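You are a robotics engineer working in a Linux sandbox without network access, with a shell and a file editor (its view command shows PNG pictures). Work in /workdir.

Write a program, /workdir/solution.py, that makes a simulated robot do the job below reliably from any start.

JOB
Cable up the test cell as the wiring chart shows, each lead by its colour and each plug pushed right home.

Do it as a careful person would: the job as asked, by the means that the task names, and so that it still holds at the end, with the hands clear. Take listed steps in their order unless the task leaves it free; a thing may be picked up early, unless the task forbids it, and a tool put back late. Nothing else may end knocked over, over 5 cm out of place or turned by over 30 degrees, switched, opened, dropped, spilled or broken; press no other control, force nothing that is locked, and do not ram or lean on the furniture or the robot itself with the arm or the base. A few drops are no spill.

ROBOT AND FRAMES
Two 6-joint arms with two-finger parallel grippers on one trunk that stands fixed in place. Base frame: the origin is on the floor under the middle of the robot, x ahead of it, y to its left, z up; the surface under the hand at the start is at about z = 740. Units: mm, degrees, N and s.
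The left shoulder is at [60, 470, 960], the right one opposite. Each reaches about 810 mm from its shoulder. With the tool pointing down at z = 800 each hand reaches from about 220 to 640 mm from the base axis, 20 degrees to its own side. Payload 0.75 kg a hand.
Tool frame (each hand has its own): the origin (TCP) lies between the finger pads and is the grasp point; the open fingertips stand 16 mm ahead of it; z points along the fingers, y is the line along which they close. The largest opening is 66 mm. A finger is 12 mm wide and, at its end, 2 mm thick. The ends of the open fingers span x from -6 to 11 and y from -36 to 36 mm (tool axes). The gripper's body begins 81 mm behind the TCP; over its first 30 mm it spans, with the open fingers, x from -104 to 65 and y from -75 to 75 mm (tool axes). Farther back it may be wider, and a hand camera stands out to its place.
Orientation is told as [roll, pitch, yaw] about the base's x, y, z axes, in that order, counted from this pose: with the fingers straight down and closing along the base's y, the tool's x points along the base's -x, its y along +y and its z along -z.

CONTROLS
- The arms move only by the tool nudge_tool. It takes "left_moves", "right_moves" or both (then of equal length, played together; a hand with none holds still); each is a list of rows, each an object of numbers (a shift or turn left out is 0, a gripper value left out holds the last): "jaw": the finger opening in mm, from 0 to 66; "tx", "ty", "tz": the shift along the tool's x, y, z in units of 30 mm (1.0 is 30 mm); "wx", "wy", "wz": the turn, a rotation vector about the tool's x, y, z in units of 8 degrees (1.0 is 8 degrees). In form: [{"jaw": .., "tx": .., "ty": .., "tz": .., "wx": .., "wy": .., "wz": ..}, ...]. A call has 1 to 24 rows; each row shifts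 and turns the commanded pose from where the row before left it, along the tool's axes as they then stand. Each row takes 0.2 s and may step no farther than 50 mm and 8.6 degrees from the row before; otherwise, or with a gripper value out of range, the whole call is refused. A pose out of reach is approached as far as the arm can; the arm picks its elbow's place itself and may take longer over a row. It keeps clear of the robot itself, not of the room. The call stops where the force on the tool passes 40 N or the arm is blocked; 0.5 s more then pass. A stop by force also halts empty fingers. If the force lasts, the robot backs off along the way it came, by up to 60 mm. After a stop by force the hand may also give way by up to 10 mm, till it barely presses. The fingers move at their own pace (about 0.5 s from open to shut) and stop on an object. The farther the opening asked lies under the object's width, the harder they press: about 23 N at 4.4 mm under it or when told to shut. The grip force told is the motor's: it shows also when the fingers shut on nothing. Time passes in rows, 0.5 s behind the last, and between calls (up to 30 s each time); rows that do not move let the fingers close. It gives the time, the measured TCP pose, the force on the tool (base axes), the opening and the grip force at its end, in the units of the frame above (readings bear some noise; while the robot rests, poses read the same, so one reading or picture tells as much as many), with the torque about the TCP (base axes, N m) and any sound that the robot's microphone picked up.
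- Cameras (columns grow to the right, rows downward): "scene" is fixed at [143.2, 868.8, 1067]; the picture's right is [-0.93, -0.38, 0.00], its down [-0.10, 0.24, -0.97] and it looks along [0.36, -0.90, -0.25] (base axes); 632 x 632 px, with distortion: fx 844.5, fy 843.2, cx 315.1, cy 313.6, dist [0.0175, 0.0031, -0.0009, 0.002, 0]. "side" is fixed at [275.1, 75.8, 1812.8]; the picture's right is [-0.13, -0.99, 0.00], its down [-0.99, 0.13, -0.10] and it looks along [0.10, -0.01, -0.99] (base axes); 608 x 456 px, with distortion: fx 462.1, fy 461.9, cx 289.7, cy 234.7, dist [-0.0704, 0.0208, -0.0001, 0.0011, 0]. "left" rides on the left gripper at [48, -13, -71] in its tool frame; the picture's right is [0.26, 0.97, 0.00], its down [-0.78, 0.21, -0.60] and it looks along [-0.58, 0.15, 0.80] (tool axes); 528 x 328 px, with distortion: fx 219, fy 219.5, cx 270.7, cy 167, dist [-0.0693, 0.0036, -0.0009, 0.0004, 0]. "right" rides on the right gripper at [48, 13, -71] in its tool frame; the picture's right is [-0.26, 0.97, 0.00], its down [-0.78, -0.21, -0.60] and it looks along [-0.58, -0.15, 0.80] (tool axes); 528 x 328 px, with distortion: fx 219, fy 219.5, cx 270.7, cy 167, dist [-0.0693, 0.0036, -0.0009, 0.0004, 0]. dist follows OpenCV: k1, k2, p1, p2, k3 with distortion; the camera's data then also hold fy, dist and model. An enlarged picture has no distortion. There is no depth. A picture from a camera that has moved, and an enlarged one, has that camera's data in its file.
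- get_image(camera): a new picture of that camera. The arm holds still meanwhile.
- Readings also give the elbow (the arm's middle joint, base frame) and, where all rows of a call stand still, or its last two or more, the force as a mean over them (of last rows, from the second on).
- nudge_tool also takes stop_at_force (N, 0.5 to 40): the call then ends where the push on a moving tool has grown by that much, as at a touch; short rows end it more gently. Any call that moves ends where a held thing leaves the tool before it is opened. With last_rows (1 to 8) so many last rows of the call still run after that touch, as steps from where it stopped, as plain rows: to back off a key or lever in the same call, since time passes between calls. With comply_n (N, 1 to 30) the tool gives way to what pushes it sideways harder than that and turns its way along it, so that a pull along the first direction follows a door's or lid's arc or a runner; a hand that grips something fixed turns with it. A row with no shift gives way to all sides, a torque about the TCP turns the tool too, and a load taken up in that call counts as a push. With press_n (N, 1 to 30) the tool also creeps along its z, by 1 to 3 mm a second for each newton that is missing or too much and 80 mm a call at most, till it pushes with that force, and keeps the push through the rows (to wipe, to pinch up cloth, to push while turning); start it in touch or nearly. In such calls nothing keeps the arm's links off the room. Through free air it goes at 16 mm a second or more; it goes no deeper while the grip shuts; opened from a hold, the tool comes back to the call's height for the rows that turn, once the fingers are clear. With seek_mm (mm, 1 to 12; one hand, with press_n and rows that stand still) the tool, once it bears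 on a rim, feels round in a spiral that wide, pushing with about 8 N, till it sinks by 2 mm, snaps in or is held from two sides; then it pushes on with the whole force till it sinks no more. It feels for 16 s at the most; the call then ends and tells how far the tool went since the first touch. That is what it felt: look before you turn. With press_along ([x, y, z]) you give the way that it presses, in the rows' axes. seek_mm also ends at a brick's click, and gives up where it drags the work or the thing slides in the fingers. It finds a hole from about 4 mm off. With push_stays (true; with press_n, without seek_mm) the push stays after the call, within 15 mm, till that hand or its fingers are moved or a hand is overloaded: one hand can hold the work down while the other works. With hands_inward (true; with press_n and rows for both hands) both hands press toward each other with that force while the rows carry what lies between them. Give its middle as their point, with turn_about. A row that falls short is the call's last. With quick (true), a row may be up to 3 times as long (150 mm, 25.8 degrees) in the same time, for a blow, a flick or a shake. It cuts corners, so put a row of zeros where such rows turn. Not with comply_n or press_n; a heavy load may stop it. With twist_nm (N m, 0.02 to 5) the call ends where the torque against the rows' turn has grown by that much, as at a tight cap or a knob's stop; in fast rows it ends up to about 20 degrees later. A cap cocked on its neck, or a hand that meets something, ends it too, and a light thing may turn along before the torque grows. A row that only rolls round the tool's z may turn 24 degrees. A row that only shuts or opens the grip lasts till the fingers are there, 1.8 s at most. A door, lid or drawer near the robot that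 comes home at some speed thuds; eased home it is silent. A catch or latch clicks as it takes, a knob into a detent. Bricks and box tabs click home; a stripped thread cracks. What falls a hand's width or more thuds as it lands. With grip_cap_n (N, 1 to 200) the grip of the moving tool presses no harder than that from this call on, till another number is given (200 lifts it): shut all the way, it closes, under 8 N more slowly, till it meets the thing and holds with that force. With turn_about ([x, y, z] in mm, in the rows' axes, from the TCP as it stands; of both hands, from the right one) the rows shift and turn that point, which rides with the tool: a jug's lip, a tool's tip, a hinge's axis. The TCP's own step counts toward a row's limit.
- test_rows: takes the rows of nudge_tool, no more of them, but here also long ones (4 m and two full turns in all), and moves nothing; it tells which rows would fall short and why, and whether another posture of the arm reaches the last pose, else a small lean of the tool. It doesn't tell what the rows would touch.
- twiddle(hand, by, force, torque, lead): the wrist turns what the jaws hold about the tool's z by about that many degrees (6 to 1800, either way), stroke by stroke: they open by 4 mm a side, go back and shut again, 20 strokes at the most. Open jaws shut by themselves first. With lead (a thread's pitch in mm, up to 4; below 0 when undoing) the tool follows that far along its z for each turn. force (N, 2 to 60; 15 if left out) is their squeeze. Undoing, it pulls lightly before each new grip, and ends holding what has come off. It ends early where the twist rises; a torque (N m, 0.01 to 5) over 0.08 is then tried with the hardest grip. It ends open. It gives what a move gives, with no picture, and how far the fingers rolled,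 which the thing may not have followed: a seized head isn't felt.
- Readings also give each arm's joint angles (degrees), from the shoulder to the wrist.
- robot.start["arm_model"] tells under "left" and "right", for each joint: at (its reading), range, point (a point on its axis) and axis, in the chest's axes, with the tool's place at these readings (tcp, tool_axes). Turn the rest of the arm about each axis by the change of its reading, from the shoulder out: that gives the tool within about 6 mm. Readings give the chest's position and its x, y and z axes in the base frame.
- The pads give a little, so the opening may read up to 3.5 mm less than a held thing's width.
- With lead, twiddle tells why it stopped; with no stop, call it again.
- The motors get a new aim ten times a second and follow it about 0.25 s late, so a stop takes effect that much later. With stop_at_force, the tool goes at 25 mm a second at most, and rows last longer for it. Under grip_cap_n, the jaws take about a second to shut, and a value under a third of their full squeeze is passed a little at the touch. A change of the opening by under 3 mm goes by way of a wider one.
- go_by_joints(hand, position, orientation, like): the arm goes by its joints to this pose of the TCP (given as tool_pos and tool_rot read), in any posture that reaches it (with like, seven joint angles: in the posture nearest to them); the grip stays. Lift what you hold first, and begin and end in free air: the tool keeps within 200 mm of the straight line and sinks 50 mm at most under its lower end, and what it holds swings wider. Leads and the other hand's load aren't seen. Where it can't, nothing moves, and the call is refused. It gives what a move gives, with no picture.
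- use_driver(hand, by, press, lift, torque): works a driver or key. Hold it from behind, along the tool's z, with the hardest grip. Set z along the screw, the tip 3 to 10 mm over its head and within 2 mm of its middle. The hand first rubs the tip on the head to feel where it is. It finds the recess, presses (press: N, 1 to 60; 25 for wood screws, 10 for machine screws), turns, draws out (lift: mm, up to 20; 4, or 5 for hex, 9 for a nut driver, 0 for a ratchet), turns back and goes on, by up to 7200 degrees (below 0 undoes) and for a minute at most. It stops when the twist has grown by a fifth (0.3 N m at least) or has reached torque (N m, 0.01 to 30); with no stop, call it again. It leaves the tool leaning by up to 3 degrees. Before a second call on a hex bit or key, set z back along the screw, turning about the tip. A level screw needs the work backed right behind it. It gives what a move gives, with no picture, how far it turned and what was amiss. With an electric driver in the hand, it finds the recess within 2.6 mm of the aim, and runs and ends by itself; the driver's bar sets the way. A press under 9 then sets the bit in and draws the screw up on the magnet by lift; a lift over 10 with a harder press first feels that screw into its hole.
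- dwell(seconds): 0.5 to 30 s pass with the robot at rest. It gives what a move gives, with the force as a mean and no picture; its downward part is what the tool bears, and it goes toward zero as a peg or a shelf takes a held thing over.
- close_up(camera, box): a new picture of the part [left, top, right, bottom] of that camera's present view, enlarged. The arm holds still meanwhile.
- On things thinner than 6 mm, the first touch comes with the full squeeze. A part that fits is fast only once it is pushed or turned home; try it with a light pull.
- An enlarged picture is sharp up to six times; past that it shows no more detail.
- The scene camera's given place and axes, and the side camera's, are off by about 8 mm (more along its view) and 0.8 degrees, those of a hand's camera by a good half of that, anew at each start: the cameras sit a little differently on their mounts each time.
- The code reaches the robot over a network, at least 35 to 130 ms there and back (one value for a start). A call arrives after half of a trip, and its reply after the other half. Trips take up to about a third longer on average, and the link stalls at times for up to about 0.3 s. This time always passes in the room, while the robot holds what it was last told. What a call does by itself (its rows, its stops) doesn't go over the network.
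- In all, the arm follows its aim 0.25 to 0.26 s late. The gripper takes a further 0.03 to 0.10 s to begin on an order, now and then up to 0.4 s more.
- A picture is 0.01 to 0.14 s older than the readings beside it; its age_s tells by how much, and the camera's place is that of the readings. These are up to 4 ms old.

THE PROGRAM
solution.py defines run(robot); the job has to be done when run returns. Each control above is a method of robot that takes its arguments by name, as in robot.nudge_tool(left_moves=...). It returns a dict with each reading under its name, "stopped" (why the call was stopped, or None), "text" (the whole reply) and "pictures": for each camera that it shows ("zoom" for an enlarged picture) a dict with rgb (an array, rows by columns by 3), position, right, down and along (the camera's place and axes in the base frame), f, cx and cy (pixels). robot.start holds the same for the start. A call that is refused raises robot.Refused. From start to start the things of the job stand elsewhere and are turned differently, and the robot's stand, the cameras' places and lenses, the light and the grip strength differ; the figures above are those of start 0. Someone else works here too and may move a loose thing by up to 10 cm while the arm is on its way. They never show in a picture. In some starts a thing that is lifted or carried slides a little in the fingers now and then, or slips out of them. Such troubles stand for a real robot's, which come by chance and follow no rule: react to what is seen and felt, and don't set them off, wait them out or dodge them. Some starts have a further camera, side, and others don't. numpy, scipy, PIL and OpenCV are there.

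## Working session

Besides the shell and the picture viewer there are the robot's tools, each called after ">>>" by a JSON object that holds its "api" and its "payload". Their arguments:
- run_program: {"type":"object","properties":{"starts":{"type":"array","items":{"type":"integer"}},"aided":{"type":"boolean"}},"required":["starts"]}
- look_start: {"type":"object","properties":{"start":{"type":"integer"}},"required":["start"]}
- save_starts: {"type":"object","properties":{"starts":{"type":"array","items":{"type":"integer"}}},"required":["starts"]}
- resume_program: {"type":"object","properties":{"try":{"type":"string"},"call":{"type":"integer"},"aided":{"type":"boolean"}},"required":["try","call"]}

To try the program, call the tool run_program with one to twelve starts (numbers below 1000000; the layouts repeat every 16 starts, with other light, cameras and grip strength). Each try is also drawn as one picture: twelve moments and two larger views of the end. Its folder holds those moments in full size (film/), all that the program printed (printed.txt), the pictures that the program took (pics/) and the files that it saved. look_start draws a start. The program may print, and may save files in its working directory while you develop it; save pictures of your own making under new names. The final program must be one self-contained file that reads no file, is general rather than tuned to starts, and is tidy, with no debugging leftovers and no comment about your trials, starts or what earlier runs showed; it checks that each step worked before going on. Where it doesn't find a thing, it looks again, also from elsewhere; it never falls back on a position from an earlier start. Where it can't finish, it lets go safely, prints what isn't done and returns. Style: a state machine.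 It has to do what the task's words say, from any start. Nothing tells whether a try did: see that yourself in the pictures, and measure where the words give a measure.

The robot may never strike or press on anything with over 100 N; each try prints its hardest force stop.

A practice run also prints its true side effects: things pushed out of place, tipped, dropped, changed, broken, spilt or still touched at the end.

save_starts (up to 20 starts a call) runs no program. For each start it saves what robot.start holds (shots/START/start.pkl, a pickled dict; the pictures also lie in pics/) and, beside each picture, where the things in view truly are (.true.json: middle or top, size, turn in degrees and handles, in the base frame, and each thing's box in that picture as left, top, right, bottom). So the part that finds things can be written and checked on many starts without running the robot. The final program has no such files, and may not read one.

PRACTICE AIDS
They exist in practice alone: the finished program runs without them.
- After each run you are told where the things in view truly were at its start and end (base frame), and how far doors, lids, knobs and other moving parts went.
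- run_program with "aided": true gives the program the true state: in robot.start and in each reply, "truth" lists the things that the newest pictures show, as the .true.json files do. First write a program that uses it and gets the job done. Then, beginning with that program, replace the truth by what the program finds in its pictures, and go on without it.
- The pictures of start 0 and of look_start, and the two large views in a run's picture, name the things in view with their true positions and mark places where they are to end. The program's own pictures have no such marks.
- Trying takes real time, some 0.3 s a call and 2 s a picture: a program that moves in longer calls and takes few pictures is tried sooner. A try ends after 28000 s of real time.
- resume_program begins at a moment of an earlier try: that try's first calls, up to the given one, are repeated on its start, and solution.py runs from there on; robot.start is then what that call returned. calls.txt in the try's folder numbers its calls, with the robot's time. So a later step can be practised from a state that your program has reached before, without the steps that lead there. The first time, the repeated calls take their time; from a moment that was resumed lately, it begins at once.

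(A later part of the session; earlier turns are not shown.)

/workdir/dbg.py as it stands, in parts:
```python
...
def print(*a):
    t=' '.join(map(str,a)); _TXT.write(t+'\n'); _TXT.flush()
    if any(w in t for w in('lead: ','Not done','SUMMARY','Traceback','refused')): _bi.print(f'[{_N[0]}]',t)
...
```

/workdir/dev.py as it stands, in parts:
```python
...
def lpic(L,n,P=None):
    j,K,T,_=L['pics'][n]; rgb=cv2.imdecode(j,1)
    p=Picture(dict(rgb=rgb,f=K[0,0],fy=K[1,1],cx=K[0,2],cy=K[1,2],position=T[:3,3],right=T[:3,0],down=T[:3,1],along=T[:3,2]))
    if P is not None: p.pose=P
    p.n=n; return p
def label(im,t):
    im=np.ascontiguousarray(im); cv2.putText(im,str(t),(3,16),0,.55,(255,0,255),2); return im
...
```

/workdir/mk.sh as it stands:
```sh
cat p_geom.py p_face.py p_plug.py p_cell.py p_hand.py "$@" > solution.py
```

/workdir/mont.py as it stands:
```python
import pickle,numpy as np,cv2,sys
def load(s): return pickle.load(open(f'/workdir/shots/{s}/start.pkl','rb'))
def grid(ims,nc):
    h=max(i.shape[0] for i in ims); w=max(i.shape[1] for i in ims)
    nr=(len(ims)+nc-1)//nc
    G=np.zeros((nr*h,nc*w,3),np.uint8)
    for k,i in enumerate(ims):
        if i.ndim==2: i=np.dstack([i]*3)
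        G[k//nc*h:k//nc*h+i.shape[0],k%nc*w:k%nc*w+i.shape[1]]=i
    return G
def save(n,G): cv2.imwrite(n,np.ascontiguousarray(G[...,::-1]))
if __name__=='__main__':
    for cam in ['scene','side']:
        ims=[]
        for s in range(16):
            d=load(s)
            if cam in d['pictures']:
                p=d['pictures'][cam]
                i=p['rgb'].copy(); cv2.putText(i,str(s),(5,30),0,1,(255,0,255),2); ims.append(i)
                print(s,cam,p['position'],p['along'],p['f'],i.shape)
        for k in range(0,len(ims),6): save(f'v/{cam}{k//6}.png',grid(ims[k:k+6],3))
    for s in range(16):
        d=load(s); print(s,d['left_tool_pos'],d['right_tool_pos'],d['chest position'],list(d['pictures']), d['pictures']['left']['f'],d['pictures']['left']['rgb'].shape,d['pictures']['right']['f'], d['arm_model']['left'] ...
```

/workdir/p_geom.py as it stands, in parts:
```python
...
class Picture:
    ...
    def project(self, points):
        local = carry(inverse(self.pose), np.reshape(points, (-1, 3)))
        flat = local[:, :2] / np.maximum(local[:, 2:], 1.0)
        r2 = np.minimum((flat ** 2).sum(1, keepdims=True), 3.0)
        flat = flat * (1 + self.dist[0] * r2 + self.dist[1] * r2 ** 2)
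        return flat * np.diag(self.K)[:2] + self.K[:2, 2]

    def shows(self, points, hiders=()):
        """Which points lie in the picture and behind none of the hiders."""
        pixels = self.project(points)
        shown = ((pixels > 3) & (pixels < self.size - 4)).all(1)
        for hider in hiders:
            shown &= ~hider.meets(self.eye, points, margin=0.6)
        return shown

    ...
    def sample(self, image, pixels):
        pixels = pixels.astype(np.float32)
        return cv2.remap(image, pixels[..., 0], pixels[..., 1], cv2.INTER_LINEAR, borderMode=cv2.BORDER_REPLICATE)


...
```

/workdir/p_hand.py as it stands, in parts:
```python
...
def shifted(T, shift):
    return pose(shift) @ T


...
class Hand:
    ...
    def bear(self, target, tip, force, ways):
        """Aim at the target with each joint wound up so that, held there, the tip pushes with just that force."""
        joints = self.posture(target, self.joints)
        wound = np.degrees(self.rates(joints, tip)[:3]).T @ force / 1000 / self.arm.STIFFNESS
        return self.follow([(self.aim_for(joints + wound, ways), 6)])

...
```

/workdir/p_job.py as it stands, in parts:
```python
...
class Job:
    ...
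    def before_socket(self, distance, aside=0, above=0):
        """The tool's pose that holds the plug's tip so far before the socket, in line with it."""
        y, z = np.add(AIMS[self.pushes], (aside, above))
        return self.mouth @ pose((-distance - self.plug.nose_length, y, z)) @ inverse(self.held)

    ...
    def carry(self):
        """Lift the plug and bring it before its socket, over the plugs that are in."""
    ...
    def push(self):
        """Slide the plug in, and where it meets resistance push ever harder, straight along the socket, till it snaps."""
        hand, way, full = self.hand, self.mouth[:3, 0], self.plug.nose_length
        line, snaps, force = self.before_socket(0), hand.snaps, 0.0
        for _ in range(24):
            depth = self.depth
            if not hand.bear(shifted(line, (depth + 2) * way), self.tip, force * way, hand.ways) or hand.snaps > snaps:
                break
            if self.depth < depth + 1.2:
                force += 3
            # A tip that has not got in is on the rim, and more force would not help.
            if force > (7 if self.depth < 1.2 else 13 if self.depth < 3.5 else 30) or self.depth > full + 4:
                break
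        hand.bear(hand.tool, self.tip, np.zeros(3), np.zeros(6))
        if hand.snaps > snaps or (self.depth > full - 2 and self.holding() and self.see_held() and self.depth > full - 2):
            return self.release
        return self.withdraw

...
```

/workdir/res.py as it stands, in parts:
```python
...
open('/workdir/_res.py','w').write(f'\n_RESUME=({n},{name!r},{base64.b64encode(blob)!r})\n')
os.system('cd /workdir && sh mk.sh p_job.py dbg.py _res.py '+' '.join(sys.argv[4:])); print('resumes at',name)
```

View /workdir/v/m2.png

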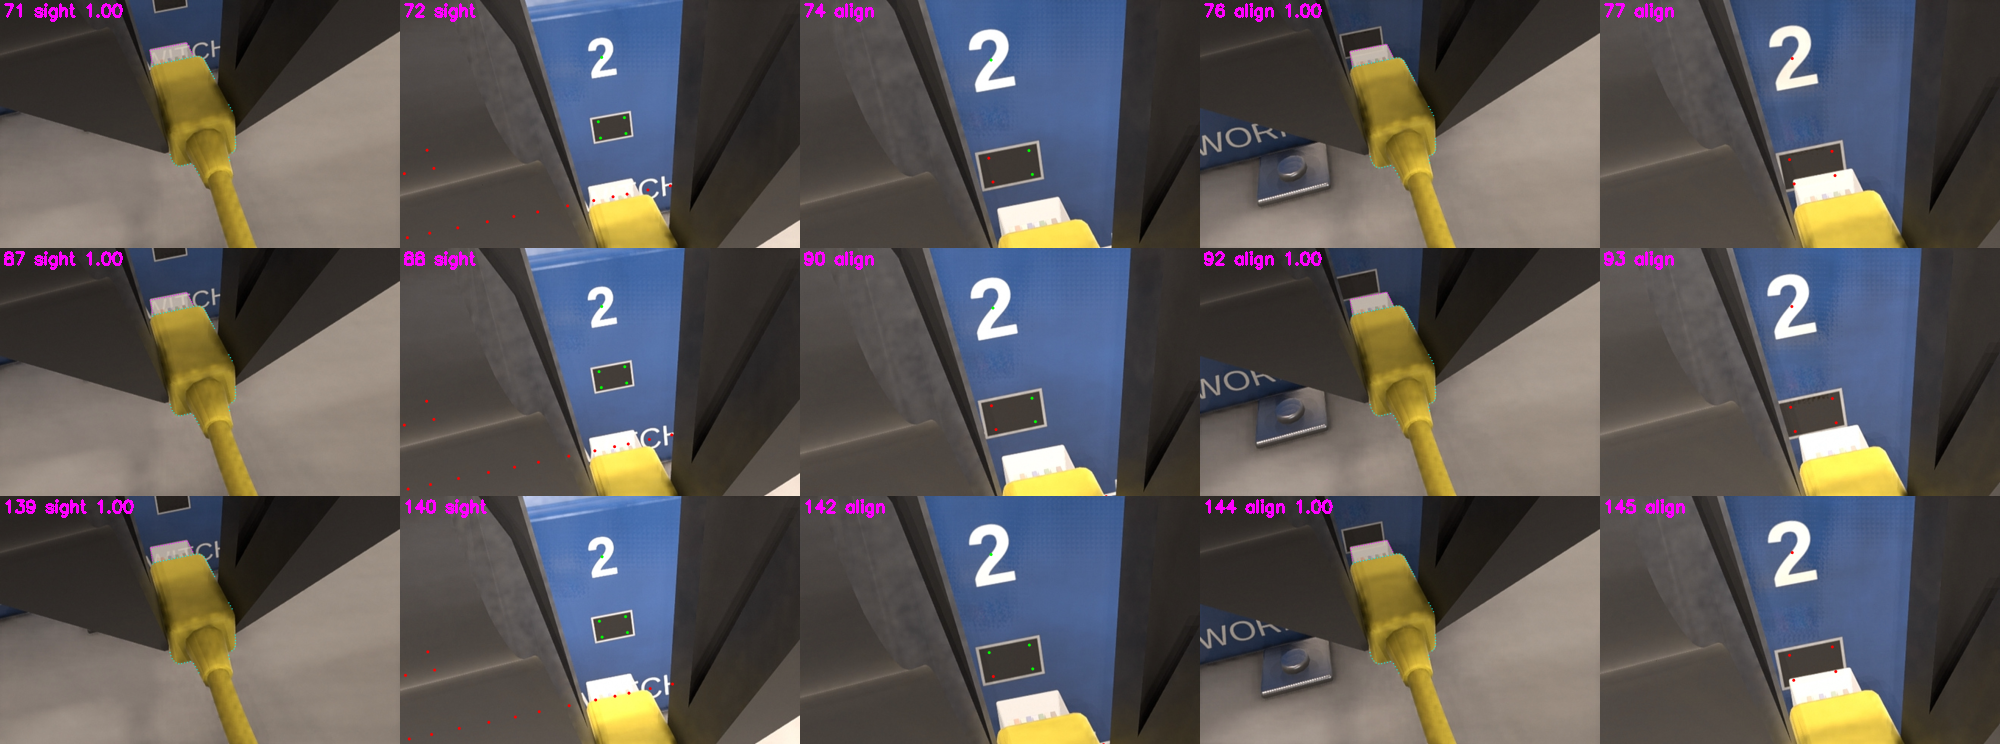

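```bash
cd /workdir; awk '/^\[106\] align/,/^\[159\]/' runs/025_start18/log.txt | grep -E "adv|bear" | cut -c1-100 ; cat > t6.py <<'E'
from dev import *
import os
rows=[]
for d in sorted(glob.glob('runs/02[3-9]_start*')):
    try: L=pickle.load(open(d+'/log.pkl','rb'))
    except Exception as e: continue
    cur=[]
    for t,n,k in L['log']:
        if t=='bear':
            cur.append(k)
            if k['relax']:
                ns=np.array([c['nose'] for c in cur])
                i=np.argmax(ns[:,0]>-0.3) if (ns[:,0]>-0.3).any() else -1
                ok=ns[:,0].max()>8
                rows.append((d[5:],n,k['colour'],k['socket'][0],k['pushes'],ok,ns[0],ns[i]))
                cur=[]
print(len(rows),sum(r[5] for r in rows))
for r in rows:
    if not r[5] or np.abs(r[7][1:]).max()>1.1: print(*r)
a=np.array([r[7] for r in rows]); print(a.mean(0),a.std(0))
E
python3 t6.py
```

```text
   [109] adv nose [-13.36  -1.59  -0.68] turn [ 0.05  0.24 -0.1 ] F [-4.7 -2.8  1.1] 14.0
   [112] adv nose [-9.54  0.84 -0.22] turn [ 0.19 -0.16 -0.1 ] F [-5.1 -1.6  1.8] 14.0
   [113] adv nose [-3.98  1.47  0.85] turn [ 0.22 -0.16 -0.18] F [-4.8 -2.5  1. ] 14.0
   [114] bear 0 nose [-1.84  0.85  1.27] [ 0.2 -0.1 -0.1] F [-5.1 -3.   1.7] M [ 0.13 -0.18  0.09]
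   [115] bear 0 nose [-0.28  1.26  0.46] [ 0.2 -0.1 -0.1] F [-5.7 -2.5  1.8] M [ 0.13 -0.14  0.12]
   [116] bear 0 nose [0.8  1.37 0.71] [ 0.3 -0.  -0.1] F [-6.8 -3.   1.1] M [ 0.15 -0.2   0.12]
   [117] bear 3 nose [ 0.95  1.71 -0.04] [0.  0.4 0.2] F [-9.5 -4.1  1.5] M [ 0.13 -0.07  0.15]
   [118] bear 6 nose [ 1.01  1.75 -0.4 ] [-0.1  0.5  0.3] F [-13.4  -4.    3.5] M [-0.06  0.15  0.03
   [119] bear 0 nose [ 0.67  1.95 -0.57] [-0.1  0.4  0.1] F [ 3.2  2.2 -1.4] M [-0.13  0.18 -0.15]
   [126] adv nose [-13.42   2.05  -0.16] turn [ 0.33 -0.03 -0.18] F [-5.9 -1.7  2.4] 14.0
   [129] adv nose [-7.71  1.43  0.56] turn [ 0.32 -0.14 -0.29] F [-5.4 -1.9  1.6] 14.0
   [130] adv nose [-3.65  1.6  -0.36] turn [-0.19  0.05  0.2 ] F [-5.8 -2.4  2. ] 14.0
   [131] bear 0 nose [-0.8   1.16  0.11] [-0.  -0.1  0.1] F [-5.5 -3.3  2.3] M [ 0.18 -0.13  0.11]
   [132] bear 0 nose [ 0.83  1.31 -0.77] [-0.1  0.  -0.1] F [-7.3 -3.1  0.8] M [ 0.16 -0.15  0.14]
   [133] bear 0 nose [ 0.69  1.04 -2.33] [-0.2  0.3  0. ] F [-9.8 -3.8  2.2] M [ 0.14 -0.08  0.1 ]
   [134] bear 3 nose [ 0.79  1.18 -2.37] [-0.1  0.4  0.1] F [-9.4 -2.5  1.4] M [ 0.09 -0.07  0.08]
   [135] bear 6 nose [ 0.85  1.19 -2.21] [-0.3  0.4  0.2] F [-11.1  -4.6   1.7] M [0.22 0.01 0.03]
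   [136] bear 0 nose [ 0.32  1.42 -2.65] [-0.4  0.5  0.6] F [-0.8  0.3 -0.9] M [-0.07  0.    0.01]
   [143] adv nose [-14.42   0.49   1.75] turn [ 0.27  0.09 -0.22] F [-6.3 -2.3  1. ] 14.0
   [146] adv nose [-8.35 -0.03  1.31] turn [ 0.18  0.08 -0.25] F [-5.6 -2.6  2.5] 14.0
   [147] adv nose [-2.73  0.03  1.82] turn [-0.14 -0.17  0.04] F [-3.8 -0.5  2.2] 14.0
   [148] bear 0 nose [-1.22 -0.12  1.11] [-0.2 -0.2  0. ] F [-4.6 -2.3  2. ] M [ 0.07 -0.08  0.11]
   [149] bear 0 nose [0.78 0.34 1.06] [-0.2 -0.1  0.4] F [-4.8 -1.2  1.4] M [ 0.14 -0.13  0.13]
   [150] bear 0 nose [1.07 0.3  0.37] [-0.3  0.2  0.2] F [-6.4 -2.9  0.9] M [ 0.17 -0.12  0.08]
   [151] bear 3 nose [1.29 0.29 0.37] [-0.2  0.2  0.3] F [-7.6 -1.8  1.7] M [-0.12  0.13 -0.01]
   [152] bear 6 nose [ 3.01 -0.1  -0.4 ] [-0.2  0.2  0.4] F [-7.4 -2.9  1. ] M [-0.13  0.28 -0.15]
   [153] bear 6 nose [ 4.    0.06 -0.31] [-0.1  0.2  0.4] F [-7.9 -3.5  0.4] M [-0.1   0.12  0.01]
   [154] bear 9 nose [ 5.17  0.36 -0.12] [-0.1  0.2  0.3] F [-8.8 -3.2 -0.2] M [-0.09  0.36 -0.1 ]
   [155] bear 12 nose [7.61 0.19 0.15] [-0.2  0.   0.2] F [-11.8  -3.3  -1. ] M [-0.04  0.36 -0.1 ]
   [156] bear 12 nose [8.01 0.25 0.04] [-0.2  0.   0.2] F [-14.5  -4.4  -0.7] M [0.   0.2  0.02]
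   [157] bear 15 nose [8.73 0.3  0.16] [-0.2  0.3  0.1] F [-16.4  -3.6   0.1] M [-0.25  0.49 -0.08]
   [158] bear 18 nose [11.63  0.22  1.24] [-0.2 -0.2  0.3] F [-15.3  -3.   -1.3] M [-0.16  0.47 -0.1
   [159] bear 0 nose [11.87  0.18  1.21] [-0.1 -0.3  0.2] F [ 4.1  2.1 -1.2] M [-0.17  0.15 -0.12]
127 93
023_start0 194 yellow controller 0 False [-0.59 -0.28  0.38] [0.4  0.39 0.33]
023_start0 290 white controller 0 False [-0.67  0.8   0.42] [ 0.64  1.02 -0.01]
023_start12 124 yellow controller 0 False [0.51 0.5  1.11] [0.51 0.5  1.11]
023_start12 142 yellow controller 1 False [ 0.1  -0.44 -0.08] [ 0.1  -0.44 -0.08]
023_start12 197 white cell camera 0 False [-0.22  3.48  0.34] [-0.22  3.48  0.34]
023_start12 326 red controller 0 False [-5.83  2.2  -4.01] [ 0.35  3.08 -4.09]
023_start12 501 red stop station 0 False [-16.15  -7.85  -9.5 ] [-16.24  -8.37  -9.04]
023_start12 520 red stop station 1 False [-25.55  -5.91 -11.51] [-25.57  -6.36 -10.95]
023_start12 554 red stop station 0 False [-16.3   -9.01  -9.12] [-16.48  -9.09  -8.56]
023_start12 575 red stop station 1 False [-16.41 -11.54  -6.54] [-16.6  -11.53  -6.79]
023_start12 646 red stop station 0 False [-15.58 -10.33  -9.48] [-15.86 -10.41  -9.28]
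023_start12 670 red stop station 1 False [-17.62  -8.12 -10.59] [-17.56  -8.44 -10.51]
023_start12 693 red stop station 2 False [-17.84 -10.5   -9.13] [-17.99 -10.43  -8.53]
023_start12 740 red stop station 0 False [-17.7  -10.19 -10.14] [-17.87 -10.42  -9.88]
023_start12 786 red stop station 0 False [-16.28  -9.27 -10.1 ] [-16.46  -9.76  -9.89]
023_start12 805 red stop station 1 False [-22.83  -8.77  -7.38] [-22.96  -8.03  -6.48]
023_start12 850 red stop station 0 False [-15.89  -8.92  -9.83] [-16.12  -9.18  -9.35]
023_start12 873 red stop station 1 False [ 0.82 -8.09  3.56] [ 0.82 -8.09  3.56]
023_start8 170 white cell camera 0 True [-2.46 -0.01  0.92] [0.8  1.53 0.41]
023_start8 239 green enabling switch 0 True [-1.03 -0.63 -1.12] [ 0.71 -0.79 -1.11]
023_start8 274 green controller 0 True [-2.4  -0.38 -1.96] [ 0.05  0.81 -1.27]
023_start8 304 red controller 0 False [-2.4  -0.79 -0.52] [-0.08 -1.53 -0.56]
023_start8 461 red stop station 0 False [-16.31  -9.9   -8.86] [-16.39 -10.31  -8.87]
023_start8 478 red stop station 1 False [-16.88  -8.92  -8.45] [-16.99  -9.24  -8.1 ]
023_start8 513 red stop station 0 False [-16.22  -7.99  -9.25] [-16.25  -8.41  -9.09]
023_start8 528 red stop station 1 False [-17.54  -7.55 -11.78] [-17.82  -8.08 -11.14]
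023_start8 573 red stop station 0 False [  1.28  20.14 -14.6 ] [  1.28  20.14 -14.6 ]
023_start8 621 red stop station 0 False [-17.62 -10.76 -10.01] [-16.44 -11.42  -8.87]
023_start8 642 red stop station 1 False [ -4.07 -11.71  -1.33] [ -3.85 -13.91  -0.56]
023_start8 657 red stop station 2 False [-16.39  -8.51  -8.35] [-16.68  -9.01  -7.59]
023_start8 693 red stop station 0 False [-15.3   -8.84  -8.49] [-15.41  -9.87  -7.75]
023_start9 471 white controller 0 True [-0.79  1.15  0.33] [0.25 1.48 0.58]
023_start9 500 yellow controller 0 False [ 0.11 -0.31  0.98] [ 0.11 -0.31  0.98]
023_start9 572 white cell camera 0 True [ 0.78  1.42 -3.36] [ 0.78  1.42 -3.36]
025_start11 196 yellow network switch 0 False [0.02 1.18 0.24] [0.02 1.18 0.24]
025_start11 366 red stop station 0 True [-3.27 -0.31 -0.27] [ 0.49 -0.28  2.05]
025_start13 307 green enabling switch 0 True [ 0.47 -0.32  1.75] [ 0.47 -0.32  1.75]
025_start16 95 yellow network switch 0 True [-1.84 -0.02  0.76] [1.   0.73 1.57]
025_start16 132 green controller 0 True [-1.68 -0.19 -1.  ] [-0.02 -1.14 -0.77]
025_start16 242 green enabling switch 0 True [-2.83  0.24 -0.61] [0.97 0.77 1.94]
025_start16 280 yellow controller 0 True [-1.75  0.01 -0.05] [ 0.08 -0.75 -1.37]
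025_start18 84 yellow network switch 0 False [-0.06  1.13  0.29] [-0.06  1.13  0.29]
025_start18 102 yellow network switch 1 False [-2.65  1.19  0.21] [0.29 1.78 0.1 ]
025_start18 119 yellow network switch 2 False [-1.84  0.85  1.27] [-0.28  1.26  0.46]
025_start18 136 yellow network switch 3 False [-0.8   1.16  0.11] [ 0.83  1.31 -0.77]
025_start20 130 yellow controller 0 True [-2.42  0.77  0.64] [ 1.25 -1.44  0.38]
025_start20 350 red controller 0 True [-3.51 -1.8   0.23] [ 0.21 -1.46 -0.32]
025_start21 168 yellow controller 0 True [-3.72 -0.31 -0.94] [ 0.78 -1.43 -0.22]
025_start21 320 red stop station 0 True [-1.72  1.41 -0.39] [ 0.74  1.39 -0.48]
025_start23 315 red controller 0 True [-3.51 -0.96 -0.17] [0.54 0.86 1.33]
025_start9 175 green enabling switch 0 True [-3.07  1.05 -0.37] [-0.02 -0.03  1.54]
025_start9 356 white cell camera 0 True [0.35 1.51 0.86] [0.35 1.51 0.86]
[-2.01 -1.18 -1.36] [6.42 4.13 3.47]
```

```bash
cd /workdir; cat > t7.py <<'E'
from dev import *
ims=[]
for d in sorted(glob.glob('runs/02[2-5]_start*')):
    try: L=pickle.load(open(d+'/log.pkl','rb'))
    except Exception as e: print('no',d); continue
    S=[k for t,n,k in L['log'] if t=='sight' and L['pics'][k['pic']['n']][3]=='find']
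    seen=set(); tops=[]
    acc=np.zeros((300,820,3),np.float32); 
    for k in S:
        if k['colour'] in seen: continue
        seen.add(k['colour'])
        p=lpic(L,k['pic']['n'],k['pic']['pose'])
        xs,ys=np.arange(0,-300,-1),np.arange(410,-410,-1)
        pts=carry(k['frame'],np.stack(np.meshgrid(xs,ys,[-36],indexing='ij'),-1).reshape(-1,3))
        sh=p.shows(pts).reshape(300,820)
        rgb=p.sample(p.rgb,p.project(pts).reshape(300,820,2))
        m=sh&(rgb.max(2)>acc.max(2)*1.5)
        acc[m]=rgb[m]
    ims.append(label(acc.astype(np.uint8),d[5:]))
save('v/m.png',grid(ims,2))
E
python3 t7.py
```

```text
no runs/024_start10
no runs/024_start11
no runs/024_start13
no runs/024_start14
no runs/024_start15
no runs/024_start17
no runs/024_start19
no runs/024_start9
```

View /workdir/v/m.png

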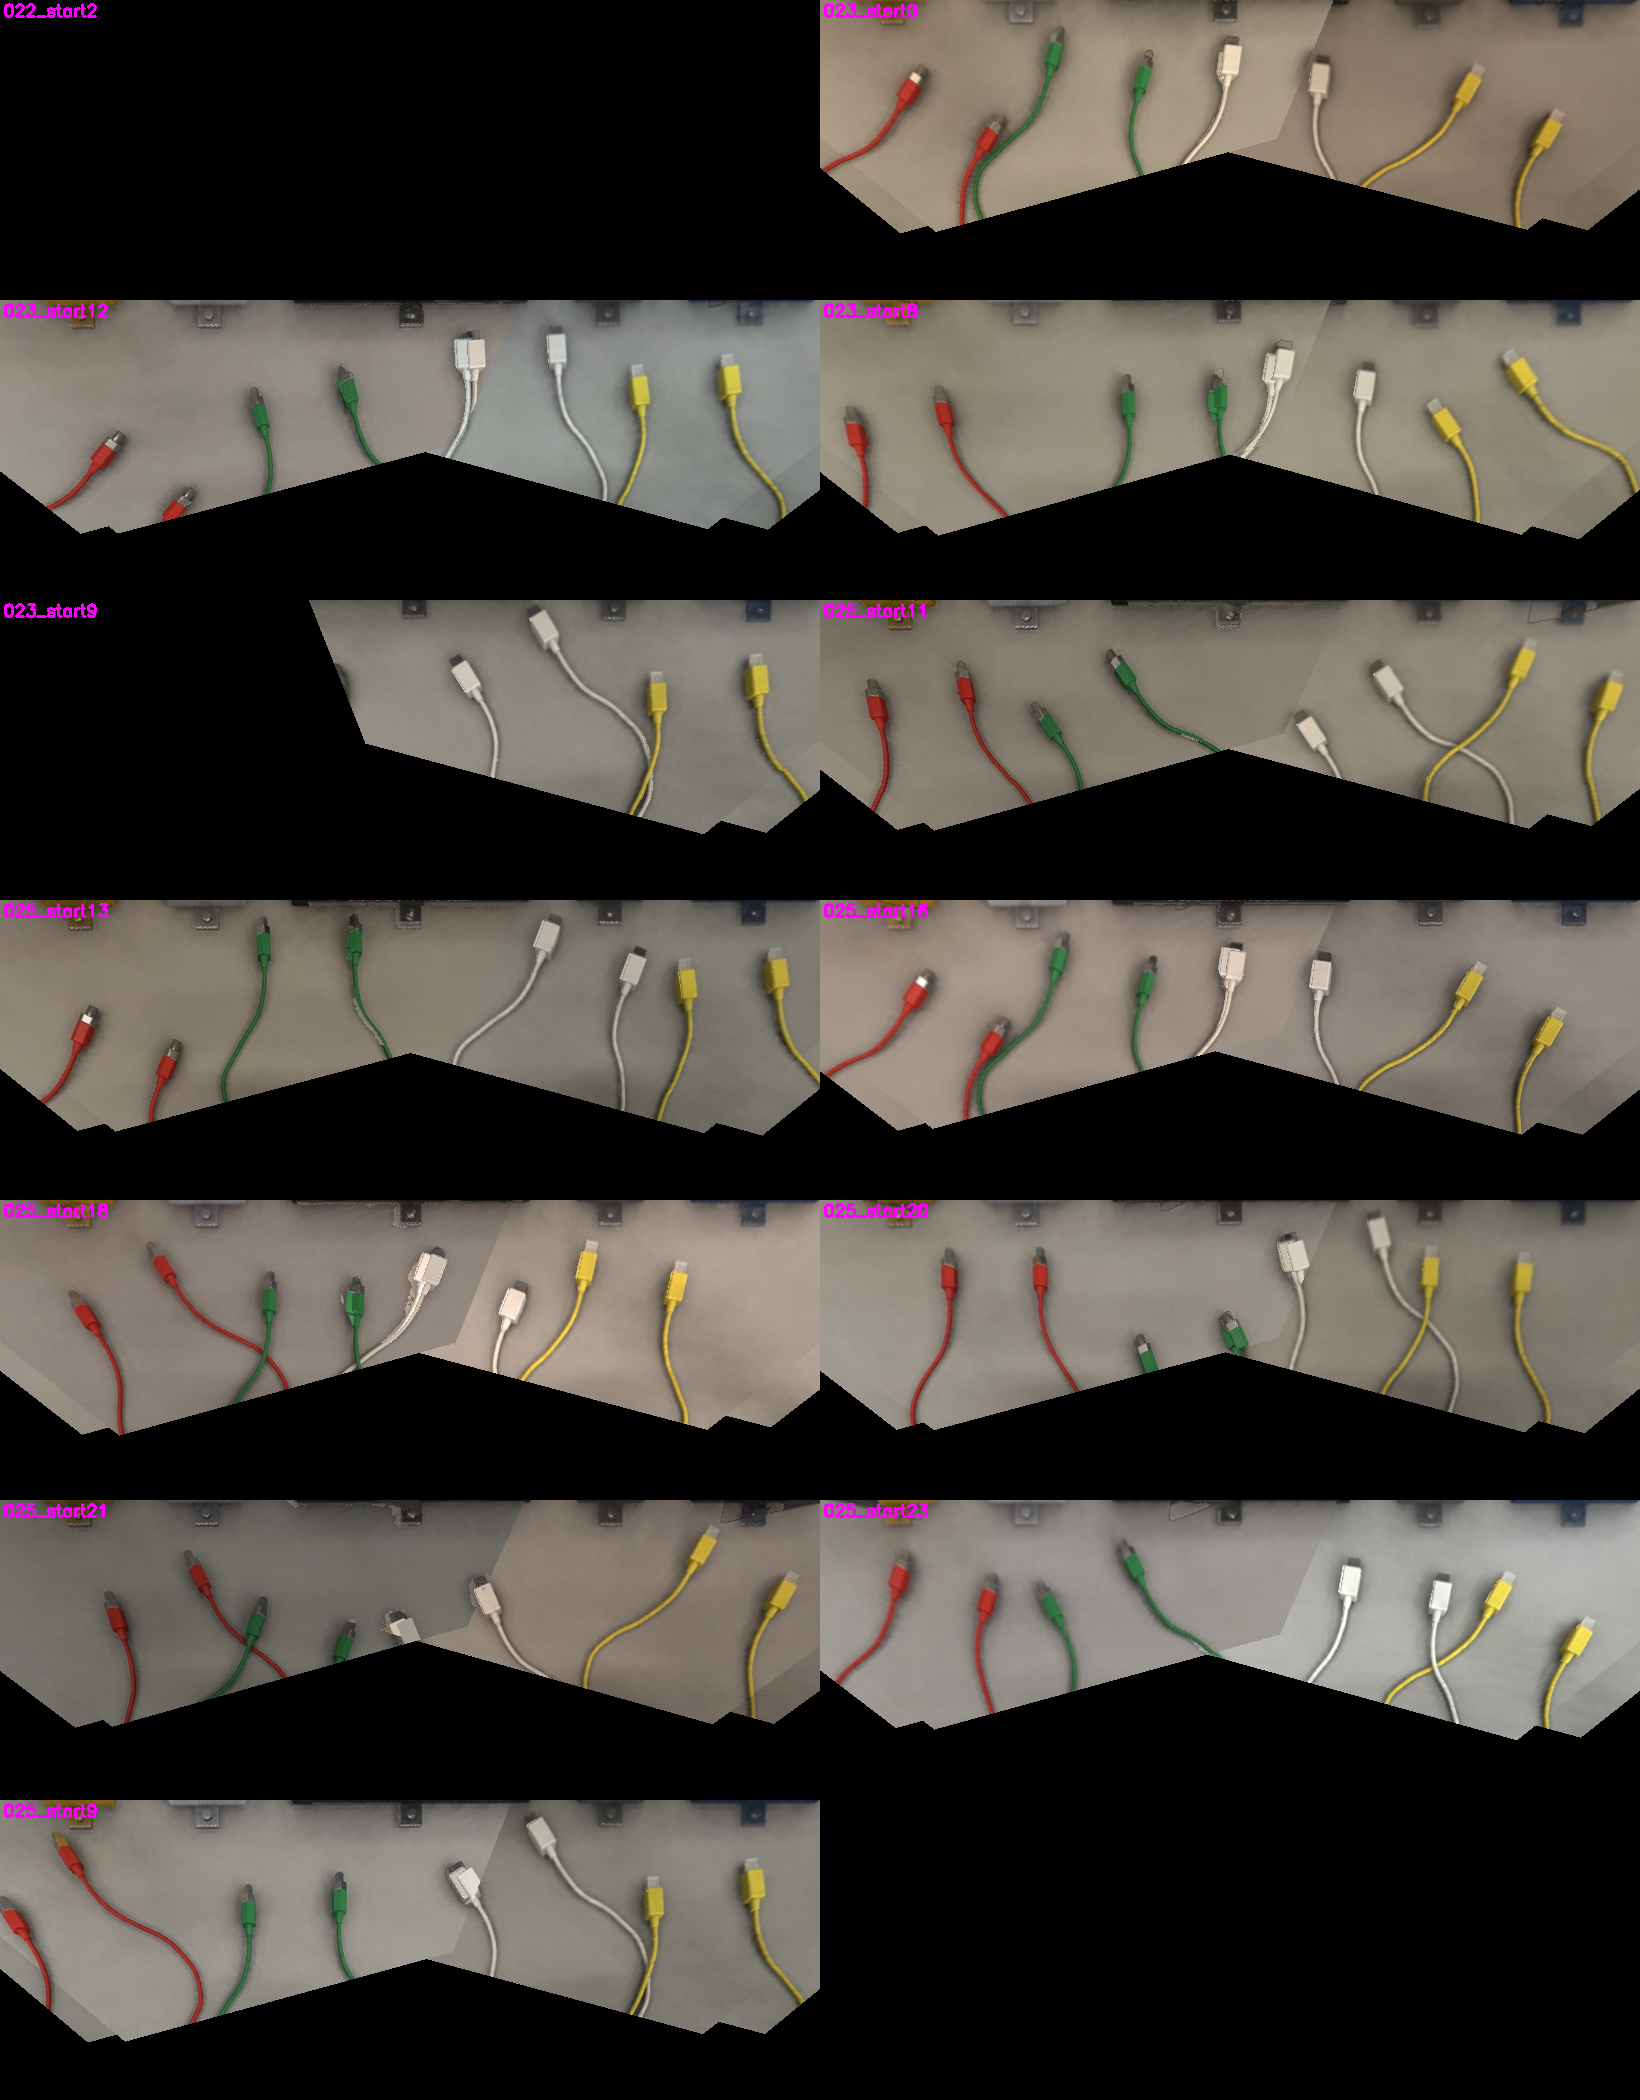

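```bash
cd /workdir; cp p_job.py p_job_025.py; python3 - <<'E'
s=open('p_job.py').read()
old=s[s.index("        line, snaps, force = self.before_socket(0), hand.snaps, 0.0"):s.index("            # A tip that has not got in")]
new='''        line, snaps, force, steer = self.before_socket(0), hand.snaps, 0.0, np.zeros(3)
        for _ in range(24):
            depth = self.depth
            if not hand.bear(shifted(line, (depth + 2) * way + steer), self.tip, force * way, hand.ways) or hand.snaps > snaps:
                break
            miss = carry(hand.tool, self.tip) - carry(line, self.tip) - self.depth * way
            if -1.5 < self.depth < 1.5 and np.linalg.norm(miss) > 1 and np.linalg.norm(steer) < 2.5:
                steer -= 0.8 * miss
            elif self.depth < depth + 1.2:
                force += 3
'''
s=s.replace(old,new)
open('p_job.py','w').write(s)
E
cat res.py; sh mk.sh p_job.py dbg.py
```

```text
# usage: res.py RUN START CALL [extra.py ...]  -> builds solution.py that resumes from the state saved at that call
import sys,glob,pickle,base64,os
run,start,n=map(int,sys.argv[1:4])
L=pickle.load(open(glob.glob(f'/workdir/runs/{run:03d}_start{start}/log.pkl')[0],'rb'))
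name,blob=L['snaps'][n]
open('/workdir/_res.py','w').write(f'\n_RESUME=({n},{name!r},{base64.b64encode(blob)!r})\n')
os.system('cd /workdir && sh mk.sh p_job.py dbg.py _res.py '+' '.join(sys.argv[4:])); print('resumes at',name)
```

```bash
cd /workdir; echo "_UNTIL=lambda job,s: s in('choose',)" > until.py; python3 res.py 25 18 95 until.py
```

```text
resumes at push
```

>>> {"api": "resume_program", "payload": {"try": "025_start18", "call": 95}}

```text
start 18: the program ran to its end; ended at 143 s after 16 calls; force stops 0; side effects: none; picture: runs/026_start18/film.png
truly, at the start (base frame, mm): red lead middle [362.0, 233.0, 743.0]; red plug middle [465.0, 329.0, 747.0], turned -66.0 degrees; red plug middle [502.0, 247.0, 747.0], turned -66.0 degrees; green lead middle [315.0, 130.0, 745.0]; green plug middle [454.0, 146.0, 748.0], turned -100.0 degrees; green plug middle [438.0, 62.0, 748.0], turned -100.0 degrees; white lead middle [320.0, 13.0, 744.0]; white plug middle [457.0, -16.0, 746.0], turned -120.0 degrees; white plug middle [412.0, -94.0, 746.0], turned -120.0 degrees; yellow lead middle [298.0, -165.0, 743.0]; yellow plug middle [439.0, -171.0, 746.0], turned -111.0 degrees; yellow plug middle [407.0, -255.0, 746.0], turned -111.0 degrees
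truly, at the end (base frame, mm): red lead middle [362.0, 233.0, 743.0]; red plug middle [465.0, 329.0, 747.0], turned -66.0 degrees; red plug middle [502.0, 247.0, 747.0], turned -66.0 degrees; green lead middle [315.0, 130.0, 745.0]; green plug middle [454.0, 146.0, 748.0], turned -100.0 degrees; green plug middle [438.0, 62.0, 748.0], turned -100.0 degrees; white lead middle [320.0, 13.0, 744.0]; white plug middle [457.0, -16.0, 746.0], turned -120.0 degrees; white plug middle [412.0, -94.0, 746.0], turned -120.0 degrees; yellow lead middle [320.0, -274.0, 750.0]; yellow plug middle [440.0, -173.0, 746.0], turned -83.0 degrees; yellow plug middle [465.0, -378.0, 780.0], turned -98.0 degrees
[111] SUMMARY home 1 picks 1 pushes 1 calls 111 real 27 cpu 2
```

```bash
cd /workdir; cut -c1-110 runs/026_start18/log.txt;  python3 res.py 25 18 130 until.py
```

```text
[95] push yellow ('network switch', '2') t=123.5
   [96] bear 0 nose [-2.68  1.38  0.21] [ 0.1 -0.1  0.1] F [-5.8 -3.5  2.1] M [ 0.12 -0.12  0.11]
   [97] bear 0 nose [-1.15  1.39 -0.48] [ 0.1 -0.1  0.1] F [-5.8 -3.3  1.3] M [ 0.09 -0.14  0.09]
   [98] bear 0 nose [0.41 0.21 0.17] [0.1 0.  0. ] F [-5.2 -2.6  0.9] M [ 0.17 -0.17  0.11]
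   [99] bear 0 nose [ 1.43  0.19 -0.17] [0.1 0.1 0.2] F [-5.5 -2.3  1.9] M [ 0.15 -0.13  0.1 ]
   [100] bear 3 nose [ 2.67  0.55 -0.19] [0.  0.1 0.2] F [-5.  -2.2  1.7] M [-0.17  0.24 -0.09]
   [101] bear 3 nose [ 3.54  0.16 -0.23] [0.  0.2 0.3] F [-9.2 -2.4  3. ] M [-0.13  0.15 -0.02]
   [102] bear 6 nose [ 5.15  0.43 -0.1 ] [0.2 0.2 0.3] F [-7.5 -1.8  2.5] M [-0.07  0.23 -0.11]
   [103] bear 6 nose [ 6.34  0.55 -0.31] [0.2 0.2 0.2] F [-10.4  -3.5   1.7] M [0.   0.06 0.08]
   [104] bear 9 nose [ 7.19  0.59 -0.29] [0.1 0.3 0.2] F [-13.7  -3.1   1.7] M [0.15 0.01 0.04]
   [105] bear 12 nose [ 8.48  0.27 -0.18] [0.1 0.1 0.1] F [-14.9  -2.9   0.9] M [ 0.09  0.19 -0.09]
   [106] bear 12 nose [ 8.71  0.33 -0.12] [0.  0.  0.2] F [-16.4  -4.3   2.9] M [ 0.14  0.08 -0.03]
   [107] bear 15 nose [10.83  0.36  0.15] [0.2 0.1 0.1] F [-11.9  -2.2  -2.4] M [-0.13  0.54 -0.17]
   [108] {} F [-17.3  -2.9   0. ] gap 14.0 ['heard: snap'] 
   [108] bear 15 nose [12.67  0.56  0.21] [ 0.2 -0.   0.2] F [-16.8  -5.2   0.1] M [-0.13  0.32 -0.02]
   [109] bear 0 nose [12.77  0.52  0.3 ] [ 0.1 -0.2  0. ] F [ 2.8  2.5 -0.4] M [-0.15  0.21 -0.12]
[109] release yellow  t=139.4
   [110] jaw 33 32.8 F [-0.5 -0.8 -2.3]
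   [111] step to [ 446. -369.  839.] miss [-1.42 -0.48 -0.38  0.14  0.11  0.07] F [ 5.8  2.2 -4.5] 32.8
SUMMARY home 1 picks 1 pushes 1 calls 111 real 27 cpu 2
resumes at push
```

>>> {"api": "resume_program", "payload": {"try": "025_start18", "call": 130}}

```text
start 18: the program ran to its end; ended at 211 s after 38 calls; force stops 0; side effects: none; picture: runs/027_start18/film.png
truly, at the start (base frame, mm): red lead middle [362.0, 233.0, 743.0]; red plug middle [465.0, 329.0, 747.0], turned -66.0 degrees; red plug middle [502.0, 247.0, 747.0], turned -66.0 degrees; green lead middle [315.0, 130.0, 745.0]; green plug middle [454.0, 146.0, 748.0], turned -100.0 degrees; green plug middle [438.0, 62.0, 748.0], turned -100.0 degrees; white lead middle [320.0, 13.0, 744.0]; white plug middle [457.0, -16.0, 746.0], turned -120.0 degrees; white plug middle [412.0, -94.0, 746.0], turned -120.0 degrees; yellow lead middle [298.0, -165.0, 743.0]; yellow plug middle [439.0, -171.0, 746.0], turned -111.0 degrees; yellow plug middle [407.0, -255.0, 746.0], turned -111.0 degrees
truly, at the end (base frame, mm): red lead middle [362.0, 233.0, 743.0]; red plug middle [465.0, 329.0, 747.0], turned -66.0 degrees; red plug middle [502.0, 247.0, 747.0], turned -66.0 degrees; green lead middle [315.0, 130.0, 745.0]; green plug middle [454.0, 146.0, 748.0], turned -100.0 degrees; green plug middle [438.0, 62.0, 748.0], turned -100.0 degrees; white lead middle [320.0, 13.0, 744.0]; white plug middle [457.0, -16.0, 746.0], turned -120.0 degrees; white plug middle [412.0, -94.0, 746.0], turned -120.0 degrees; yellow lead middle [320.0, -278.0, 750.0]; yellow plug middle [440.0, -173.0, 746.0], turned -79.0 degrees; yellow plug middle [465.0, -378.0, 781.0], turned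 -98.0 degrees
[168] SUMMARY home 1 picks 1 pushes 2 calls 168 real 51 cpu 2
```

```bash
cd /workdir; cut -c1-110 runs/027_start18/log.txt
```

```text
[130] push yellow ('network switch', '2') t=165.5
   [131] bear 0 nose [-0.64  1.4   0.3 ] [-0.  -0.1  0.1] F [-5.5 -3.5  2.5] M [ 0.16 -0.11  0.08]
   [132] bear 0 nose [ 0.62  1.19 -1.22] [-0.1  0.1 -0.1] F [-8.  -2.8  1. ] M [ 0.17 -0.14  0.16]
   [133] bear 0 nose [ 0.78  1.26 -1.49] [-0.2  0.2  0. ] F [-8.8 -3.1  3. ] M [ 0.15 -0.13  0.12]
   [134] bear 0 nose [ 0.62  1.31 -1.51] [-0.2  0.4  0.1] F [-6.6 -2.4 -0.6] M [ 0.14 -0.13  0.1 ]
   [135] bear 0 nose [ 0.59  1.34 -1.46] [-0.2  0.5  0.1] F [-5.9 -2.1 -0.8] M [ 0.19 -0.13  0.16]
   [136] bear 3 nose [ 0.78  1.3  -1.33] [-0.4  0.6  0.3] F [-4.7  0.2  0. ] M [-0.18  0.26 -0.03]
   [137] bear 6 nose [ 0.89  1.3  -1.32] [-0.3  0.6  0.2] F [-5.9 -1.1 -0.6] M [ 0.03  0.14 -0.04]
   [138] bear 0 nose [ 0.69  1.5  -1.36] [-0.3  0.5  0.3] F [0.9 1.5 0.3] M [-0.13  0.24 -0.11]
[138] withdraw yellow  t=174.1
   [139] step to [ 429. -365.  793.] miss [-0.98 -1.66 -0.33 -0.01 -0.2  -0.11] F [ 6.4  2.9 -3.3] 14.0
[139] sight yellow  t=176.5
   [140] step nose [-44.6    8.41   2.93] turn [-0.1  -0.2   0.04] F [ 5.8  2.7 -2.3] 14.0
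   [141] plug 1.0 [ 422.28 -357.3   783.15    0.47   -0.56   -7.47] in hand [ 0.91 -0.05  0.87 -0.46 -0.01 -0.
   [142] front network switch [-0.14 -0.29  0.06 -0.05 -0.04  0.03] 5 / 23
[142] align yellow  t=178.9
   [143] step nose [-25.74   0.21   1.75] turn [ 0.11 -0.3   0.09] F [-6.1 -0.9  2.8] 14.0
   [144] front network switch [ 0.19  0.1  -0.15 -0.07 -0.    0.01] 3 / 23
   [145] adv nose [-13.03   0.8    1.16] turn [ 0.2  -0.01  0.18] F [-5.7 -2.2  2.5] 14.0
   [146] plug 1.0 [ 452.59 -369.2   781.6     0.64   -0.72   -7.3 ] in hand [ 0.89 -0.06  0.86 -0.49 -0.17 -0.
   [147] front network switch [-0.21  0.31 -0.14  0.12 -0.05  0.03] 3 / 23
   [148] adv nose [-7.96  0.5   1.56] turn [ 0.06 -0.11  0.15] F [-6.4 -3.1  2. ] 14.0
   [149] adv nose [-2.95  1.    1.63] turn [ 0.08 -0.12  0.26] F [-6.  -2.5  1.1] 14.0
[149] push yellow ('network switch', '2') t=187.6
   [150] bear 0 nose [-1.12  0.09  0.83] [ 0.  -0.1  0.2] F [-5.9 -2.7  1.7] M [ 0.08 -0.13  0.12]
   [151] bear 0 nose [0.56 0.42 0.69] [ 0.   0.1 -0.1] F [-5.6 -3.2  2.3] M [ 0.15 -0.19  0.12]
   [152] bear 0 nose [ 1.44  0.21 -0.53] [ 0.   0.3 -0.2] F [-5.7 -2.6  1.5] M [ 0.18 -0.21  0.12]
   [153] bear 0 nose [ 1.29  0.08 -0.65] [-0.1  0.5 -0. ] F [-5.4 -2.8  0.6] M [ 0.18 -0.15  0.12]
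   [154] bear 0 nose [ 1.39  0.09 -0.6 ] [-0.1  0.6  0.1] F [-4.1 -1.5 -1.3] M [ 0.17 -0.19  0.11]
   [155] bear 3 nose [ 2.02 -0.4   0.06] [-0.4  0.6  0.2] F [-2.   0.7 -2.6] M [-0.1   0.34 -0.08]
   [156] bear 6 nose [ 2.59 -0.34  0.34] [-0.3  0.5  0.3] F [-3.8  0.1 -3.7] M [-0.14  0.44 -0.12]
   [157] bear 9 nose [ 3.64 -0.27  0.6 ] [-0.2  0.4  0.3] F [-4.8 -0.4 -3.6] M [-0.14  0.43 -0.14]
   [158] bear 12 nose [ 5.61 -0.21  1.74] [-0.3  0.1  0.4] F [-7.9 -1.8 -4. ] M [0.12 0.21 0.  ]
   [159] bear 12 nose [ 6.51 -0.12  2.38] [-0.2  0.   0.1] F [-11.3  -3.4  -3.9] M [0.1  0.12 0.1 ]
   [160] bear 15 nose [ 7.48 -0.01  2.87] [-0.1  0.2  0.1] F [-11.3  -1.9  -2.5] M [-0.08  0.46 -0.11]
   [161] bear 18 nose [ 9.17 -0.04  3.71] [-0.3 -0.1  0.3] F [-16.6  -3.5  -1.3] M [-0.23  0.55 -0.19]
   [162] bear 18 nose [ 9.6  -0.02  3.77] [-0.2 -0.2  0.2] F [-19.5  -4.6   0.5] M [-0.23  0.4  -0.11]
   [163] bear 21 nose [11.    0.36  3.45] [-0.2  0.2  0.4] F [-19.6  -4.8  -3.4] M [-0.16  0.42 -0.01]
   [164] bear 21 nose [11.92  0.09  3.63] [-0.2  0.2  0.2] F [-21.9  -5.9  -1.4] M [-0.06  0.18  0.08]
   [165] {} F [-21.8  -2.3  -2. ] gap 14.0 ['heard: snap'] 
   [165] bear 24 nose [13.18  0.35  3.5 ] [-0.3  0.  -0.1] F [-21.3  -5.1  -1.7] M [-0.23  0.53 -0.19]
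   [166] bear 0 nose [13.19  0.4   3.31] [-0.3  0.   0. ] F [ 2.9  0.2 -2. ] M [-0.05 -0.26  0.04]
[166] release yellow  t=207.2
   [167] jaw 33 33.0 F [ 0.1 -0.6 -2. ]
   [168] step to [ 446. -369.  842.] miss [-1.79 -0.13 -1.    0.24  0.18  0.21] F [ 4.7  2.  -4.4] 33.0
SUMMARY home 1 picks 1 pushes 2 calls 168 real 51 cpu 2
```

```bash
cd /workdir; python3 - <<'E'
s=open('p_job.py').read()
old=s[s.index("            if not hand.bear(shifted(line, (depth + 2) * way + steer)"):s.index("            # A tip that has not got in")]
new='''            target = shifted(line, (depth + 2) * way + steer * (depth < 2))
            if not hand.bear(target, self.tip, force * way, hand.ways) or hand.snaps > snaps:
                break
            miss = carry(hand.tool, self.tip) - carry(line, self.tip) - self.depth * way
            if -2.5 < self.depth < 1.2 and np.linalg.norm(miss) > 1 and np.linalg.norm(steer) < 1.8:
                steer -= 0.7 * miss
            elif self.depth < depth + 1.2:
                force += 3
'''
s=s.replace(old,new)
open('p_job.py','w').write(s)
E
sh mk.sh p_job.py dbg.py
```

```text
(no output)
```

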